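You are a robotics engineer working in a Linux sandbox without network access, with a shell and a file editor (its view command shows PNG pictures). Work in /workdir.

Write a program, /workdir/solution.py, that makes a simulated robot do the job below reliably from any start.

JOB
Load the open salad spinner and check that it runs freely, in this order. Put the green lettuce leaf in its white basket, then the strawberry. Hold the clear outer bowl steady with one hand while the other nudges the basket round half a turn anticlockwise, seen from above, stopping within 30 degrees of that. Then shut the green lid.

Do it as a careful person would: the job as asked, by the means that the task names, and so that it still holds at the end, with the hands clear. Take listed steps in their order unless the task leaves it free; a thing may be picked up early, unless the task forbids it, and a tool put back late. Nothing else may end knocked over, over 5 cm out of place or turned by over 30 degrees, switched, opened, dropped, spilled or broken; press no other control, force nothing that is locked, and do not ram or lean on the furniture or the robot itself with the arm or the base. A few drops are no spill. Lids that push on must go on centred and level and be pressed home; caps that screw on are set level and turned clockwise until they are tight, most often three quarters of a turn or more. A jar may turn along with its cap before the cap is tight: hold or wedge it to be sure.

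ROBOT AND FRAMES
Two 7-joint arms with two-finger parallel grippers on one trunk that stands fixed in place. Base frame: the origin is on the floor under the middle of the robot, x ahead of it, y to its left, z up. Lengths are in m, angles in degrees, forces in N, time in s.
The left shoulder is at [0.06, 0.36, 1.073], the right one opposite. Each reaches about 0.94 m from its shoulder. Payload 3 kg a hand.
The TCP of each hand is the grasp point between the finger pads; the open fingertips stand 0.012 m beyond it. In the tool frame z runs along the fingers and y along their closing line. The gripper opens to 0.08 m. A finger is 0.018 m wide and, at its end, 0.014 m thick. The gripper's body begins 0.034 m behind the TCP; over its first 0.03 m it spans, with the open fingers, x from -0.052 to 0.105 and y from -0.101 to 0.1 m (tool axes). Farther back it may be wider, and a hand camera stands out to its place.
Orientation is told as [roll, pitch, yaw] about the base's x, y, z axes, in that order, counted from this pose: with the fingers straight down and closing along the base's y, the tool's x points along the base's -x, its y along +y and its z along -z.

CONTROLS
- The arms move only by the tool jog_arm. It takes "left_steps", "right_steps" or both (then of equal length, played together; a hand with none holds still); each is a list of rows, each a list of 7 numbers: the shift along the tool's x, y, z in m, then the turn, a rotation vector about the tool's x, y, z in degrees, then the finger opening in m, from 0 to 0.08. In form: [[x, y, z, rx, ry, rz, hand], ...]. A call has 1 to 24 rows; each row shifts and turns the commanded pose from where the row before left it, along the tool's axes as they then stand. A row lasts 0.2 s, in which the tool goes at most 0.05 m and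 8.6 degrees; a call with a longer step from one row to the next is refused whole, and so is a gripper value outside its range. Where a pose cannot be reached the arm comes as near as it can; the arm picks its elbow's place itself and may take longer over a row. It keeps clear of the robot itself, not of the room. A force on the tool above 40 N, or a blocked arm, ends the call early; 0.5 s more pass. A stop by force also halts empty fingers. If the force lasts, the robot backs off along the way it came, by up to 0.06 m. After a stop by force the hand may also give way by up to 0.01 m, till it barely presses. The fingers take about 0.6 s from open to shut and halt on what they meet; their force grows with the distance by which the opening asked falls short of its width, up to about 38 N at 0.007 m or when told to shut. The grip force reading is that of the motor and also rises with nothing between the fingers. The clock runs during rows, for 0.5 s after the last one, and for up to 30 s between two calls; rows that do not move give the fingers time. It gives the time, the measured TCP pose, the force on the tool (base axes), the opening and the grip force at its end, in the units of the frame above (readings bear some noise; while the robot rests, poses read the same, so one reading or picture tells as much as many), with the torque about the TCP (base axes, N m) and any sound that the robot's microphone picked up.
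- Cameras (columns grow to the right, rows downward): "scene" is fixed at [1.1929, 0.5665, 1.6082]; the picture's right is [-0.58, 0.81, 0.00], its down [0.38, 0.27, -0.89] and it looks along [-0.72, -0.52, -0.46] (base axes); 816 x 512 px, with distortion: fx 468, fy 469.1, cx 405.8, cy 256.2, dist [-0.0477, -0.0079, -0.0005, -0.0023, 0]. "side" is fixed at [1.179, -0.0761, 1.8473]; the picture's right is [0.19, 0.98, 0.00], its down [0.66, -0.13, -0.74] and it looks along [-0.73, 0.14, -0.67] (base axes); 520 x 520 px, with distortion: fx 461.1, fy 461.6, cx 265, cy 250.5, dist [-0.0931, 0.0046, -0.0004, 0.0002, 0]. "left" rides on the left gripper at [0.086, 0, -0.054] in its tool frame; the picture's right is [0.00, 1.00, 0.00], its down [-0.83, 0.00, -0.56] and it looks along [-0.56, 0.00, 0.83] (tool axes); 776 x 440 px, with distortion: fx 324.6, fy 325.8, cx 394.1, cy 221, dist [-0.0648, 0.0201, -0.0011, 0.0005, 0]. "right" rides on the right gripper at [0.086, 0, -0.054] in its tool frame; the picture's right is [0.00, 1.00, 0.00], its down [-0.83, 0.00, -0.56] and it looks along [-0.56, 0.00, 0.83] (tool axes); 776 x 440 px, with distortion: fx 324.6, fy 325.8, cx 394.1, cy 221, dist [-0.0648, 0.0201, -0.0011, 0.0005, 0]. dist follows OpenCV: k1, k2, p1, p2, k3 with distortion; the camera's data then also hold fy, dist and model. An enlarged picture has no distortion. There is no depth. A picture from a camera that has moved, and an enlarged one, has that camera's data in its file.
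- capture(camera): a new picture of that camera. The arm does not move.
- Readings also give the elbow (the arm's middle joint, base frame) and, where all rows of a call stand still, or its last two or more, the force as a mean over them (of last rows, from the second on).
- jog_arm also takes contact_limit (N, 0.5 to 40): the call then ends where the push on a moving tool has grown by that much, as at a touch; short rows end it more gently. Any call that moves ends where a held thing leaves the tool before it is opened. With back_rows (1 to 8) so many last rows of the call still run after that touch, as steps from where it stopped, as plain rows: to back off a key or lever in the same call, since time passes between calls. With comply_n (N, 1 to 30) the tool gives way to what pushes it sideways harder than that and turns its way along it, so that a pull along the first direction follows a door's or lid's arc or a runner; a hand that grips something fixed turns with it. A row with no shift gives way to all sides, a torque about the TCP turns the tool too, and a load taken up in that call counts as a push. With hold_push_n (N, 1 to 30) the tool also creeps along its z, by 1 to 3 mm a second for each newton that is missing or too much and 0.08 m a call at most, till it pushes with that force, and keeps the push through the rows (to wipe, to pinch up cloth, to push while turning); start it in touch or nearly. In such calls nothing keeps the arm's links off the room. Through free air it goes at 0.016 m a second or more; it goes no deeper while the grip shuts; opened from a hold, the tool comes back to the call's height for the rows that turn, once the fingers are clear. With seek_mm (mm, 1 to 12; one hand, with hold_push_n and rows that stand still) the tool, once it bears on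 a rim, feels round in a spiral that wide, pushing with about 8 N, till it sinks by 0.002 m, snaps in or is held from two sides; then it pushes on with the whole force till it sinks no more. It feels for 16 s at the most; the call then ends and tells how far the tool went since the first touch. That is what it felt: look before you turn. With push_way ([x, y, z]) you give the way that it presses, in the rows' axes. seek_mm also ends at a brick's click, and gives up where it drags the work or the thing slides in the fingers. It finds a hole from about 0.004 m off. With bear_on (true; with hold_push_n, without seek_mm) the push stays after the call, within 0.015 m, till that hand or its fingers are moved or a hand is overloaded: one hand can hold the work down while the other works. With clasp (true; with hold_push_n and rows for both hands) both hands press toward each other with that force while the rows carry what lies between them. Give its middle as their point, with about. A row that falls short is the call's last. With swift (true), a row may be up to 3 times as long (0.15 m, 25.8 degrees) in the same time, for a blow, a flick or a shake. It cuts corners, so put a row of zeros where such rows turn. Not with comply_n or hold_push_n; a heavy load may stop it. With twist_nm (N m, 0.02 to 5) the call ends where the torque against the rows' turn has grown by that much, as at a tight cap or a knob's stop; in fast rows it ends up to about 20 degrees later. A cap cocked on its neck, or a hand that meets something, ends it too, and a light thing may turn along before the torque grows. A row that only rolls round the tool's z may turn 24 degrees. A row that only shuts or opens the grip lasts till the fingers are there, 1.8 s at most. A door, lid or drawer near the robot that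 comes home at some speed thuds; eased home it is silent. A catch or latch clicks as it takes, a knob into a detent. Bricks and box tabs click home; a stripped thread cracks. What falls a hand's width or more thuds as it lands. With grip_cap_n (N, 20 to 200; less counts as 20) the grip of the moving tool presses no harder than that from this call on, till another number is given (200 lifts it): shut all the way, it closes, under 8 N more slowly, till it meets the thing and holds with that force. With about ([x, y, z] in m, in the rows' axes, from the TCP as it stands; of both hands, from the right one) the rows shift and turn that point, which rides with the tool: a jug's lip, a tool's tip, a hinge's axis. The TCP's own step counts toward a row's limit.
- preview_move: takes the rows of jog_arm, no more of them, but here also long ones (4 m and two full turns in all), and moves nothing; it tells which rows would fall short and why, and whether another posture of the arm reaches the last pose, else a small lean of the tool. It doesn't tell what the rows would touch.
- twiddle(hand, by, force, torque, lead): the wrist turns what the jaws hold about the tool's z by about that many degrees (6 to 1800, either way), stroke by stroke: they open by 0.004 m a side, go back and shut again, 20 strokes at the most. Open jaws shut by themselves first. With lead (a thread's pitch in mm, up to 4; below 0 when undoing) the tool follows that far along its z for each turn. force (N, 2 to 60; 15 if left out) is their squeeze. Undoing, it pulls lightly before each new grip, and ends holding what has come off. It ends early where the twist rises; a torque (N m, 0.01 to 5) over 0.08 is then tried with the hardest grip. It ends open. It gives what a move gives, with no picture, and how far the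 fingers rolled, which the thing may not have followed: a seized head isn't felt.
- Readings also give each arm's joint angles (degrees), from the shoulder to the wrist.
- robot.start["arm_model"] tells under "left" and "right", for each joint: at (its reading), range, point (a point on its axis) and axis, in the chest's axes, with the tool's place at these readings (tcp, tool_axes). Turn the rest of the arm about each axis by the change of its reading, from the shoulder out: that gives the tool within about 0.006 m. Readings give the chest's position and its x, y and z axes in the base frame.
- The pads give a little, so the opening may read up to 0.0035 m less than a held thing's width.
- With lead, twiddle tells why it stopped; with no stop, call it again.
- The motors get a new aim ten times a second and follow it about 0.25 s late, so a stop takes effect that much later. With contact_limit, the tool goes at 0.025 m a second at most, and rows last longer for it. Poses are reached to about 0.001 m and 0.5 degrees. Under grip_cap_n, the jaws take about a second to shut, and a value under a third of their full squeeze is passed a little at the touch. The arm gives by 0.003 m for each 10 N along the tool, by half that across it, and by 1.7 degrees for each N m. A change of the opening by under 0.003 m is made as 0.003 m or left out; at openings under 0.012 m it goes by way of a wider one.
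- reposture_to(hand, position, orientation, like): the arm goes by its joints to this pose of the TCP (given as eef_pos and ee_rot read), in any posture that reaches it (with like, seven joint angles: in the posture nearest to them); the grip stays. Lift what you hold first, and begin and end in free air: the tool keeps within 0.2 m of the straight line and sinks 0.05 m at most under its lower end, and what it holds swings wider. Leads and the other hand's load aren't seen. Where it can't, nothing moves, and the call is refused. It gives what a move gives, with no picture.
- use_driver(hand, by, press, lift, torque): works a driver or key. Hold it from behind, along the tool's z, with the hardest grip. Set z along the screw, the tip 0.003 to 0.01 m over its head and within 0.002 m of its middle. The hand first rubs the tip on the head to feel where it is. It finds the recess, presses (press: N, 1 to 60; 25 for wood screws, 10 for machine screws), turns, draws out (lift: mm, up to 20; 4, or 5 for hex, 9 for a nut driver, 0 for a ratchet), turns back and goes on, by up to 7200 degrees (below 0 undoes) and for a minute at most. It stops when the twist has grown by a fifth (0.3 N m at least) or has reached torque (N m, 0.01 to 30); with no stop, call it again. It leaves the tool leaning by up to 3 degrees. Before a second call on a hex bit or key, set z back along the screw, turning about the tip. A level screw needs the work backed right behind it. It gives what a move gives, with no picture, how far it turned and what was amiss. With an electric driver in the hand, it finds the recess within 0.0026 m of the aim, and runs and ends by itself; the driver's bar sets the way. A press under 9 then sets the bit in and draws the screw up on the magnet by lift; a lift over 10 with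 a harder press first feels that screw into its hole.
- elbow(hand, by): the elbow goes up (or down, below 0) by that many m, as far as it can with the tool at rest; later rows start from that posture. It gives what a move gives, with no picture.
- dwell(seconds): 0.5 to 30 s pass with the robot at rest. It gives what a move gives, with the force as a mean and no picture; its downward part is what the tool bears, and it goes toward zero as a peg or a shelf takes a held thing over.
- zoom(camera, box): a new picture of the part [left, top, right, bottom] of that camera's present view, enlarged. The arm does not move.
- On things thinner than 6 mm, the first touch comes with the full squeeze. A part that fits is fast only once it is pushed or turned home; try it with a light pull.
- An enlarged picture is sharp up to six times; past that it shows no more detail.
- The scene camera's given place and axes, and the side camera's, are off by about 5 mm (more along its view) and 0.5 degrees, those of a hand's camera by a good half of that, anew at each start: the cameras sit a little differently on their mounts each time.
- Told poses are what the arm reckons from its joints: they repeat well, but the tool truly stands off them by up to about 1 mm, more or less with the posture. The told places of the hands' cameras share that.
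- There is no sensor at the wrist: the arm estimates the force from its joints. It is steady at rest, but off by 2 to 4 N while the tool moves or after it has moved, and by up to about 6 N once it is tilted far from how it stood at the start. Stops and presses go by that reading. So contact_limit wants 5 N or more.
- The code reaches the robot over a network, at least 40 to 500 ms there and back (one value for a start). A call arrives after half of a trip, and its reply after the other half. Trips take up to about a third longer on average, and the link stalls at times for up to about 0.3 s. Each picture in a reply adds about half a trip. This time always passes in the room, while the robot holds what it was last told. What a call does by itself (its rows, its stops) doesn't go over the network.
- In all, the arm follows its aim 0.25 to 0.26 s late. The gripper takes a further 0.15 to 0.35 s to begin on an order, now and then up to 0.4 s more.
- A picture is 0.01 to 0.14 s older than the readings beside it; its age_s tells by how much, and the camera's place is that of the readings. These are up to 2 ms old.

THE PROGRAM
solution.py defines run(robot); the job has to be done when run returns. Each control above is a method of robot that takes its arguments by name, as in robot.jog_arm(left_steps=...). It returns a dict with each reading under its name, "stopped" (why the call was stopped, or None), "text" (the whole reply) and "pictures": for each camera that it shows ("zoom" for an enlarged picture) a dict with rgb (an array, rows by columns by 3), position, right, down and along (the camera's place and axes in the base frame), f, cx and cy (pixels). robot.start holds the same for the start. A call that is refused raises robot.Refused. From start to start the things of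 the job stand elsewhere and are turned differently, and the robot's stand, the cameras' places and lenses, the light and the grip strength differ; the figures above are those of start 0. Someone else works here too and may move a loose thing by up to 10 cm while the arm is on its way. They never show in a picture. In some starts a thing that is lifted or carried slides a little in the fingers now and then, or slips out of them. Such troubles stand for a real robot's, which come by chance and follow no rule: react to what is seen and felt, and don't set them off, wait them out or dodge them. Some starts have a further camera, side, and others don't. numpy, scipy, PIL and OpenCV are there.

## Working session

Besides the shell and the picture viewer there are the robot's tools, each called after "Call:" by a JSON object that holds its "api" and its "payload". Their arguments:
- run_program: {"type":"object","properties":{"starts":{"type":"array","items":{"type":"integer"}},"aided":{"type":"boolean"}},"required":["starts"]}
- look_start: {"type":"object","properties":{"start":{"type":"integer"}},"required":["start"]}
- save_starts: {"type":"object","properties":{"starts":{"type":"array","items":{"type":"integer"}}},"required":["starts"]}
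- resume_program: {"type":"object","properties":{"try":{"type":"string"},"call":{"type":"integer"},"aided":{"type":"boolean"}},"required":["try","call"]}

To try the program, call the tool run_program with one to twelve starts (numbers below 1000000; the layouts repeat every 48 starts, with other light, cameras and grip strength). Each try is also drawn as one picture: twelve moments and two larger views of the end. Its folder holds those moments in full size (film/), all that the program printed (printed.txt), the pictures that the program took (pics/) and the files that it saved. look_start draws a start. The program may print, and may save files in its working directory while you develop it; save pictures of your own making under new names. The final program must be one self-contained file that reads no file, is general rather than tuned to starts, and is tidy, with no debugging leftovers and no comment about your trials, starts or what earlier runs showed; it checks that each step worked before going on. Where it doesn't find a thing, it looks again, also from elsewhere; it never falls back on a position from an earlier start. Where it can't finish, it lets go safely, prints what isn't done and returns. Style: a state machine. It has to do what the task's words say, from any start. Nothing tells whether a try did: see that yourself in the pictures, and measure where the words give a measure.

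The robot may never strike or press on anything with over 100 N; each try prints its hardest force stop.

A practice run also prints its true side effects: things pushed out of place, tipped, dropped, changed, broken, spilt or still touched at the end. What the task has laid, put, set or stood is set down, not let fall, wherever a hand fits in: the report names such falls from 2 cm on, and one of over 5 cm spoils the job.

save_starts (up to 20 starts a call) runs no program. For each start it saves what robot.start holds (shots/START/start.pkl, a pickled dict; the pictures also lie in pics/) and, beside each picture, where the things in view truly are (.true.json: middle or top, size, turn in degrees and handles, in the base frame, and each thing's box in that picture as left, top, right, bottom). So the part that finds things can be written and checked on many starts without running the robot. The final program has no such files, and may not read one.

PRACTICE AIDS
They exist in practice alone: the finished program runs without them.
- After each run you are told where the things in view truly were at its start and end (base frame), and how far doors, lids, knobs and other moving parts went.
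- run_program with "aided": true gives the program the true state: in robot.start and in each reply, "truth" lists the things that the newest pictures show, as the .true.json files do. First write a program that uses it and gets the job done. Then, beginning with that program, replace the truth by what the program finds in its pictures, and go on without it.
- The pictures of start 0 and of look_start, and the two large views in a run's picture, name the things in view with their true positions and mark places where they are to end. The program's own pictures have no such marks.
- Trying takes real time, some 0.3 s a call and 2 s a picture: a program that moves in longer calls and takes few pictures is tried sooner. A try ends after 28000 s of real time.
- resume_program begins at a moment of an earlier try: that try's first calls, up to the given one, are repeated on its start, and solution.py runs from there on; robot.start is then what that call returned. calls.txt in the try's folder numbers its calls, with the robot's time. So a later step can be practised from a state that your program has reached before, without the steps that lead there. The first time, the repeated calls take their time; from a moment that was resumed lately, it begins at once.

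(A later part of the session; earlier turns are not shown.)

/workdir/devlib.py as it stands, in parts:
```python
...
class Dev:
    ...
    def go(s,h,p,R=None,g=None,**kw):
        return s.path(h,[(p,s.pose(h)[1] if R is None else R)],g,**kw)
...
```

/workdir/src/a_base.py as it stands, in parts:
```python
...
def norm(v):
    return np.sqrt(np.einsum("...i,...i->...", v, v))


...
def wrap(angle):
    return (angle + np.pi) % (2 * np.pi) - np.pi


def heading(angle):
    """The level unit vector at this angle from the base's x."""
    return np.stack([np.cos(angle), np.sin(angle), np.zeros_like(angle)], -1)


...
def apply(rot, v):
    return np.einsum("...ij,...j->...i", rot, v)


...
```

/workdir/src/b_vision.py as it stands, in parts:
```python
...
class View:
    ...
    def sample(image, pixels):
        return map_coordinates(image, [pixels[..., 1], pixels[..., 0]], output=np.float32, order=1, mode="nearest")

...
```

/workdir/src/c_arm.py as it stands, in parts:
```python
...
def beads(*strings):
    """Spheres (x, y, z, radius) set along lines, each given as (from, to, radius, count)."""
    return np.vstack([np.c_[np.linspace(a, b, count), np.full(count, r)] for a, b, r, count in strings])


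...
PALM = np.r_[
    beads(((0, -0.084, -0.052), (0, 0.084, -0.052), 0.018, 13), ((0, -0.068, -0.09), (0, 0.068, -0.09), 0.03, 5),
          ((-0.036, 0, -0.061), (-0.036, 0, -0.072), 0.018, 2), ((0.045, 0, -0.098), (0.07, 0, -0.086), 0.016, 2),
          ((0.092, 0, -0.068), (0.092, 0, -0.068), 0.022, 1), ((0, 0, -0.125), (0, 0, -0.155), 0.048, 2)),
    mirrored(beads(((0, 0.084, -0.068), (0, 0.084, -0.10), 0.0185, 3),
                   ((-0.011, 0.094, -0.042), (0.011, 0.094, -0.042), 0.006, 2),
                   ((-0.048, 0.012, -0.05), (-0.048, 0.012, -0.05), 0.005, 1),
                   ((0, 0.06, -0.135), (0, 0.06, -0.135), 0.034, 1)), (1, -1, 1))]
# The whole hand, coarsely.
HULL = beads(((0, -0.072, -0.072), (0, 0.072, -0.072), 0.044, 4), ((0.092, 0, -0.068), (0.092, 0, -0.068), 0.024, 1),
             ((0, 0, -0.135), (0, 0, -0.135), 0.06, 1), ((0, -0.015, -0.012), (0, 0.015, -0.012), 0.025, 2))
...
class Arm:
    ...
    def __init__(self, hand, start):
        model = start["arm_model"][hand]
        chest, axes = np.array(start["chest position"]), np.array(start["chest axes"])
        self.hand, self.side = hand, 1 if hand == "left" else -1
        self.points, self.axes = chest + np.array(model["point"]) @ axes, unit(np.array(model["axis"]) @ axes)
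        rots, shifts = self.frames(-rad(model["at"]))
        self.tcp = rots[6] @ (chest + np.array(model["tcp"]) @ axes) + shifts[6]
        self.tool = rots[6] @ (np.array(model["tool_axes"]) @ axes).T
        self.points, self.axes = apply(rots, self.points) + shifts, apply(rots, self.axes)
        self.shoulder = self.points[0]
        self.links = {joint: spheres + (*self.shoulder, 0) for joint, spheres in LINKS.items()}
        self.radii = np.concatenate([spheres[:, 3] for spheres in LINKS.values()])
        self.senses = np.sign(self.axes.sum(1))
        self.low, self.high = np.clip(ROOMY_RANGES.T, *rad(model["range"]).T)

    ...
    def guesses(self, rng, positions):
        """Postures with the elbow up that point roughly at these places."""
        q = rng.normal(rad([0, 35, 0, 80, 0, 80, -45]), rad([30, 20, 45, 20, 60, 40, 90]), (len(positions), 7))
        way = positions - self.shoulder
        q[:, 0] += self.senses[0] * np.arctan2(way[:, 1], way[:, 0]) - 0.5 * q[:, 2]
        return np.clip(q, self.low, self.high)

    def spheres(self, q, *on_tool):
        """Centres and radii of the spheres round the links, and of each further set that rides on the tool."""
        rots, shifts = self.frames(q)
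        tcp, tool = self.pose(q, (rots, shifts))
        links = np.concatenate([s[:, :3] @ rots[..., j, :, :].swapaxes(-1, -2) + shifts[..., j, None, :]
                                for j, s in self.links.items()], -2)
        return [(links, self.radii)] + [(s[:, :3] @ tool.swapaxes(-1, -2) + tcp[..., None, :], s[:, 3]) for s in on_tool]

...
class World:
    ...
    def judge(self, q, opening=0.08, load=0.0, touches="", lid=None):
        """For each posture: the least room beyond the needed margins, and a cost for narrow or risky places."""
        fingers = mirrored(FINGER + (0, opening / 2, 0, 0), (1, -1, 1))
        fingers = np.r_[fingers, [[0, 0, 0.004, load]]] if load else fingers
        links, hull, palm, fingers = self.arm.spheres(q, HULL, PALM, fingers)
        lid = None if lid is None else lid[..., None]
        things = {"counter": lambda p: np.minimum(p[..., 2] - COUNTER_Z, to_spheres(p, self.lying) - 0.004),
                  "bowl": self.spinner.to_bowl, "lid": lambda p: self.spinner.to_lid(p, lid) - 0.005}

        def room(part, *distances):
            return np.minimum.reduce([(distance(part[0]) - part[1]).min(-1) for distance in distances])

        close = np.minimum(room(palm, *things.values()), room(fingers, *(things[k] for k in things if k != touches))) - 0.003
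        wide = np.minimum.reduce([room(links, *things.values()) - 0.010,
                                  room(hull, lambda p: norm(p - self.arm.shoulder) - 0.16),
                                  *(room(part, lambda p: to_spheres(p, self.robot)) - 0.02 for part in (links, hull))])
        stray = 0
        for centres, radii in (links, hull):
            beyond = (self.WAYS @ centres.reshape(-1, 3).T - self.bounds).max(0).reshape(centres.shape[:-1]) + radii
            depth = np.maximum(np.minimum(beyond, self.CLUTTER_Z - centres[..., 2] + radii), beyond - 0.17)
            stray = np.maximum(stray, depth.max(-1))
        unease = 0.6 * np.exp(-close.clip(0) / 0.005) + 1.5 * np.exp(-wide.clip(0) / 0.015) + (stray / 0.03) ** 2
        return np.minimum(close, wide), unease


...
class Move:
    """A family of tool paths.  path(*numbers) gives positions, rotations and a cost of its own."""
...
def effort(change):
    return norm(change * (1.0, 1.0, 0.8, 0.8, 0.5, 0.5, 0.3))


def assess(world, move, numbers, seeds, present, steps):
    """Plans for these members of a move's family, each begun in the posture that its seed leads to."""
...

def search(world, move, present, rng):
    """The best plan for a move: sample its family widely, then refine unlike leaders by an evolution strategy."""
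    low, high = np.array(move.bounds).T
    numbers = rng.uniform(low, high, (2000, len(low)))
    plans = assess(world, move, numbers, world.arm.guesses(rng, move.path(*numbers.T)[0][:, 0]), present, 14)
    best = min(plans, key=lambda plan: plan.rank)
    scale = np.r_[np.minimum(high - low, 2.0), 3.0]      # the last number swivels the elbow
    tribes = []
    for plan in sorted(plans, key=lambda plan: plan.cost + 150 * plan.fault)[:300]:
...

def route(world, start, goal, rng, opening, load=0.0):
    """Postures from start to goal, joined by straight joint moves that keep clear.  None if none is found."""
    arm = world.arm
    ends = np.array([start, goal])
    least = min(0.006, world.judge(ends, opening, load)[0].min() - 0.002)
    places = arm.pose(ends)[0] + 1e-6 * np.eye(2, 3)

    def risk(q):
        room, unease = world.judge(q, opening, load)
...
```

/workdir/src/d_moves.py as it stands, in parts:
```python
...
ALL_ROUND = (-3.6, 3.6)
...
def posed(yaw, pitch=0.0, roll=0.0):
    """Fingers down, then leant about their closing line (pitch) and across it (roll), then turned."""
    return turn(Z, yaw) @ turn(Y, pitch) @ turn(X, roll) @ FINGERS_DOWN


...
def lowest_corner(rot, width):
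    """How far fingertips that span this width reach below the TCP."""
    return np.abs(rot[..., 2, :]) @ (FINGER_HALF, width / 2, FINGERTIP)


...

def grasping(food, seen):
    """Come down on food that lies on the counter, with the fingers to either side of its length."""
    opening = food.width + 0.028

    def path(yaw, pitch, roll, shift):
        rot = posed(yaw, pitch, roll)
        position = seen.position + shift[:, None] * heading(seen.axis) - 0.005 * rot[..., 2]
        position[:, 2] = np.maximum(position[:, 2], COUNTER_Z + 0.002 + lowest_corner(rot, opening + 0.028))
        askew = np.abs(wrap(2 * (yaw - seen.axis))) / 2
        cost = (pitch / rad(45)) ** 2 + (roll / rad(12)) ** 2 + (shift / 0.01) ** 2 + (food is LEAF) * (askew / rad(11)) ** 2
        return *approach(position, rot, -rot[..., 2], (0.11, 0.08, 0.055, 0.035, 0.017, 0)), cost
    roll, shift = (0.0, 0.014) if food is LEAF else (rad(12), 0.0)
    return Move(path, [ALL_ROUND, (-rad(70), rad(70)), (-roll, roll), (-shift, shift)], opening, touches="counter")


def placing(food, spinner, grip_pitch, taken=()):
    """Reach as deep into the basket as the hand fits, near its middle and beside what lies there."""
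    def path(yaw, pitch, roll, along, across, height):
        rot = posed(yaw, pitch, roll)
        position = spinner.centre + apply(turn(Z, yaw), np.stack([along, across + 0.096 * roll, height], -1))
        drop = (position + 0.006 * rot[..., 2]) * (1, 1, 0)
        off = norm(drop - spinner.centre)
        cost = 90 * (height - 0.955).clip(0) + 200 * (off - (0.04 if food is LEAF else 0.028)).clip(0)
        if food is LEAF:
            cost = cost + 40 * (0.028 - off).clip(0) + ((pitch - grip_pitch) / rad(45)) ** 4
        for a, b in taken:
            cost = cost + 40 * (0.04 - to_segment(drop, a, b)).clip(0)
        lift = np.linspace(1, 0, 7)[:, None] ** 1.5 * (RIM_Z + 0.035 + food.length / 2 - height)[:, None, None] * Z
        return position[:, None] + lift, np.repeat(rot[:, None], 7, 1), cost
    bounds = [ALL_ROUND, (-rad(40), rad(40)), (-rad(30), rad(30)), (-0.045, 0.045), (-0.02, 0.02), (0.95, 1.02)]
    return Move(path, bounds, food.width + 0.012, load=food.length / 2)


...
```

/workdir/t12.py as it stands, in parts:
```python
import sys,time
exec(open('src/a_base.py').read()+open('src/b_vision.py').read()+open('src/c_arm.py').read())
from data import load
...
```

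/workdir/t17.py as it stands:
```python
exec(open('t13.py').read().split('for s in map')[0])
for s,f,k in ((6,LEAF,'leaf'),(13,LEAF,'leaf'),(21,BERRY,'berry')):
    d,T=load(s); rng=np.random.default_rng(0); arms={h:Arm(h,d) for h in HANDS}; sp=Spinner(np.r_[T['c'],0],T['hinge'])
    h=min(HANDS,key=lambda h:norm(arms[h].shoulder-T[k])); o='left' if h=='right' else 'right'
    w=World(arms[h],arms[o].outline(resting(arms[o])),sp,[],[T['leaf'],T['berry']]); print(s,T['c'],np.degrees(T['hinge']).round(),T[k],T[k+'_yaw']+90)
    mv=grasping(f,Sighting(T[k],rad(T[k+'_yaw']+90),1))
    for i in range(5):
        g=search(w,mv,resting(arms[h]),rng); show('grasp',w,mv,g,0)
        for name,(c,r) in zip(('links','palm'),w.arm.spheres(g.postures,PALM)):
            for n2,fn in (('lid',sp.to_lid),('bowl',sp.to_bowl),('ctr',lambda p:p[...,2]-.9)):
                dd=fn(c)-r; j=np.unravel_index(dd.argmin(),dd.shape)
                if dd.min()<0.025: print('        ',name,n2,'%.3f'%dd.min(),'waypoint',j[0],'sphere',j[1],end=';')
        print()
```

```bash
cd /workdir; python - <<'E'
s=open('src/c_arm.py').read()
# the wrist's bulge is on one side only
s=s.replace('''                   ((-0.048, 0.012, -0.05), (-0.048, 0.012, -0.05), 0.005, 1),
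                   ((0, 0.06, -0.135), (0, 0.06, -0.135), 0.034, 1)), (1, -1, 1))]''','''                   ((-0.048, 0.012, -0.05), (-0.048, 0.012, -0.05), 0.005, 1)), (1, -1, 1))]
BULGE = beads(((-0.012, 0.06, -0.135), (0.012, 0.06, -0.135), 0.028, 2))      # on the left wrist; mirrored on the right''')
s=s.replace('''        self.radii = np''','''        self.palm = np.r_[PALM, BULGE * (1, self.side, 1, 1)]
        self.radii = np''')
s=s.replace("self.arm.spheres(q, HULL, PALM, fingers)","self.arm.spheres(q, HULL, self.arm.palm, fingers)")
a=s.index('def search(world'); b=s.index('def route(world')
s=s[:a]+'''def sample(world, move, present, rng):
    """Plans from all over a move's family, the most promising first."""
    low, high = np.array(move.bounds).T
    numbers = rng.uniform(low, high, (2000, len(low)))
    plans = assess(world, move, numbers, world.arm.guesses(rng, move.path(*numbers.T)[0][:, 0]), present, 14)
    return sorted(plans, key=lambda plan: plan.cost + 150 * plan.fault)


def refine(world, move, leaders, present, rng, spread=0.12):
    """The best plan that an evolution strategy finds from these; the weaker lines die out on the way."""
    low, high = np.array(move.bounds).T
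    scale = np.r_[np.minimum(high - low, 2.0), 3.0]      # the last number swivels the elbow
    tribes = [(0.0, plan.numbers, plan.postures[0], spread ** 2 * np.eye(len(scale))) for plan in leaders]
    fittest = []
    for generation in range(32):
        if generation in (6, 12, 20):
            tribes = sorted(tribes, key=lambda tribe: tribe[0])[:(len(tribes) + 1) // 2]
            if generation > 6 and min(plan.rank for plan in fittest) < 1.2:
                break
        size = min(256 // len(tribes), 48)
        _, means, postures, spreads = (np.array(part) for part in zip(*tribes))
        steps = rng.normal(size=(len(tribes), size, len(scale))) @ np.linalg.cholesky(spreads).swapaxes(1, 2)
        numbers = (means[:, None] + steps[..., :-1] * scale[:-1]).clip(low, high).reshape(-1, len(low))
        seeds = (postures[:, None] + steps[..., -1:] * scale[-1] * np.eye(7)[2]).reshape(-1, 7)
        plans = assess(world, move, numbers, seeds, present, 5)
        fittest.append(min(plans, key=lambda plan: plan.rank))
        fitness = np.reshape([plan.cost + 200 * 1.1 ** generation * plan.fault for plan in plans], (-1, size))
        for i, elite in enumerate(np.argsort(fitness)[:, :size // 4]):
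            chosen = [plans[i * size + k] for k in elite]
            tribes[i] = (fitness[i, elite].mean(), np.mean([plan.numbers for plan in chosen], 0), chosen[0].postures[0],
                         0.65 * spreads[i] + 0.38 * steps[i, elite].T @ steps[i, elite] / len(elite))
    return min(fittest, key=lambda plan: plan.rank)


def search(world, move, present, rng):
    """The best plan for a move, from leaders in unlike postures.  A hard move gets a second go."""
    found = []
    while not found or (len(found) < 2 and found[0].rank > 4 and found[0].fault < 0.03):
        leaders = []
        for plan in sample(world, move, present, rng)[:300]:
            if len(leaders) < 16 and all(effort(plan.postures[0] - other.postures[0]) > 0.45 for other in leaders):
                leaders.append(plan)
        found.append(refine(world, move, leaders, present, rng))
    return min(found, key=lambda plan: plan.rank)


'''+s[b:]
open('src/c_arm.py','w').write(s)
s=open('src/d_moves.py').read()
a=s.index('def grasping('); b=s.index('def placing(')
s=s[:a]+'''def grasping(food, seen, pitches=(-rad(70), rad(70)), load=0.0):
    """Come down on food that lies on the counter, with the fingers to either side of its length."""
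    opening = food.width + 0.028

    def path(yaw, pitch, roll, shift, *detour):
        rot = posed(seen.axis + yaw, pitch, roll)
        position = seen.position + shift[:, None] * heading(seen.axis) - 0.005 * rot[..., 2]
        position[:, 2] = np.maximum(position[:, 2], COUNTER_Z + 0.002 + lowest_corner(rot, opening + 0.028))
        leg = apply(rot, np.stack(detour, -1) - 0.075 * Z)
        leg[:, 2] = leg[:, 2].clip(0)
        positions = (position[:, None] + np.array([1, 0.66, 0.33, 0, 0, 0])[:, None] * leg[:, None]
                     + np.array([1, 1, 1, 1, 0.5, 0])[:, None] * (food.height + 0.018) * Z)
        askew = (food is LEAF) * wrap(2 * yaw) / 2
        cost = ((pitch / rad(45)) ** 2 + (roll / rad(12)) ** 2 + (shift / 0.01) ** 2 + (askew / rad(11)) ** 2
                + (norm(np.stack(detour, -1)) / 0.06) ** 2)
        return positions, np.repeat(rot[:, None], 6, 1), cost
    roll, shift = (0.0, 0.014) if food is LEAF else (rad(12), 0.0)
    bounds = [ALL_ROUND, pitches, (-roll, roll), (-shift, shift), (-0.05, 0.06), (-0.07, 0.07), (0, 0.05)]
    return Move(path, bounds, opening, load, "counter")


'''+s[b:]
open('src/d_moves.py','w').write(s)
E
sed -i 's/w.arm.spheres(g.postures,PALM)/w.arm.spheres(g.postures,w.arm.palm)/; s/range(5)/range(3)/' t17.py
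export OMP_NUM_THREADS=1 OPENBLAS_NUM_THREADS=1; python t17.py | sed 's/  */ /g'
python - <<'E'
import cv2,numpy as np
a=cv2.imread('/workdir/shots/9/pics/000_scene.png')[:260,:330]; b=cv2.imread('/workdir/shots/0/pics/000_side.png')[:200,60:460]
cv2.imwrite('/workdir/tmp/a.png',np.hstack([cv2.resize(a,None,fx=3,fy=3,interpolation=cv2.INTER_CUBIC)[:600,:700],cv2.resize(b,None,fx=3,fy=3,interpolation=cv2.INTER_CUBIC)]))
E
```

```text
6 [ 0.623 -0.04 ] -99.0 [ 0.746 -0.283 0.904] 2.0
 grasp right ok cost 11.93 own 7.21 room -0.5 un 3.6 n [-154. 36. 0. 0.008 0.018 0.017 0.028] q [ -66 70 83 110 -84 42 -161] t 0.0
 links lid 0.015 waypoint 5 sphere 17; palm lid 0.010 waypoint 1 sphere 37; palm ctr 0.024 waypoint 5 sphere 36;
 grasp right ok cost 11.45 own 8.02 room -0.4 un 2.6 n [-155. 53. 0. 0.006 -0.033 0.037 0.029] q [ -56 47 52 104 -137 -7 -95] t 0.0
 links lid 0.015 waypoint 3 sphere 17; links ctr 0.018 waypoint 5 sphere 12; palm lid 0.008 waypoint 2 sphere 38; palm ctr 0.003 waypoint 5 sphere 36;
 grasp right ok cost 11.47 own 7.91 room -0.6 un 2.5 n [-155. 53. 0. 0.005 -0.026 0.027 0.044] q [ -52 47 51 102 -140 -7 -90] t 0.0
 links lid 0.014 waypoint 3 sphere 17; links ctr 0.023 waypoint 5 sphere 12; palm lid 0.008 waypoint 2 sphere 38; palm ctr 0.003 waypoint 5 sphere 36;
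13 [ 0.781 -0.065] -87.0 [ 0.805 -0.265 0.904] 186.0
 grasp right BAD cost 9.92 own 6.80 room -1.5 un 2.3 n [-159. -33. 0. 0.014 0.032 -0.023 0.025] q [-58 49 66 110 -61 26 10] t 0.0
 palm lid 0.007 waypoint 3 sphere 17; palm bowl 0.009 waypoint 3 sphere 28; palm ctr 0.002 waypoint 5 sphere 22;
 grasp right BAD cost 9.78 own 6.68 room -1.5 un 2.3 n [-159. -33. 0. 0.014 0.023 -0.012 0.032] q [-42 33 47 113 -27 14 -8] t 0.0
 palm lid 0.007 waypoint 3 sphere 23; palm bowl 0.009 waypoint 3 sphere 28; palm ctr 0.002 waypoint 5 sphere 22;
 grasp right BAD cost 9.70 own 6.65 room -1.5 un 2.3 n [201. -33. 0. 0.014 0.036 0.01 0.016] q [-39 26 45 120 -15 10 -15] t 0.0
 palm lid 0.007 waypoint 3 sphere 17; palm bowl 0.009 waypoint 3 sphere 28; palm ctr 0.002 waypoint 5 sphere 22;
21 [0.655 0.193] 99.0 [0.741 0.407 0.914] 240.0
 grasp left ok cost 5.89 own 0.60 room -0.4 un 4.6 n [147. 13. -8. 0. -0.008 0.014 0.004] q [-37 43 42 69 -14 84 28] t 0.0
 links lid 0.015 waypoint 3 sphere 17; palm lid 0.009 waypoint 2 sphere 22;
 grasp left ok cost 5.88 own 0.60 room -0.2 un 4.6 n [147. 13. -8. 0. -0.01 0.014 0. ] q [-37 44 44 68 -16 85 29] t 0.0
 links lid 0.015 waypoint 3 sphere 17; palm lid 0.010 waypoint 2 sphere 22;
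 grasp left ok cost 5.87 own 0.59 room -0.6 un 4.6 n [148. 13. -8. 0. -0.01 0.016 0.002] q [-37 44 43 69 -16 85 30] t 0.0
 links lid 0.014 waypoint 3 sphere 17; palm lid 0.010 waypoint 2 sphere 22;
```

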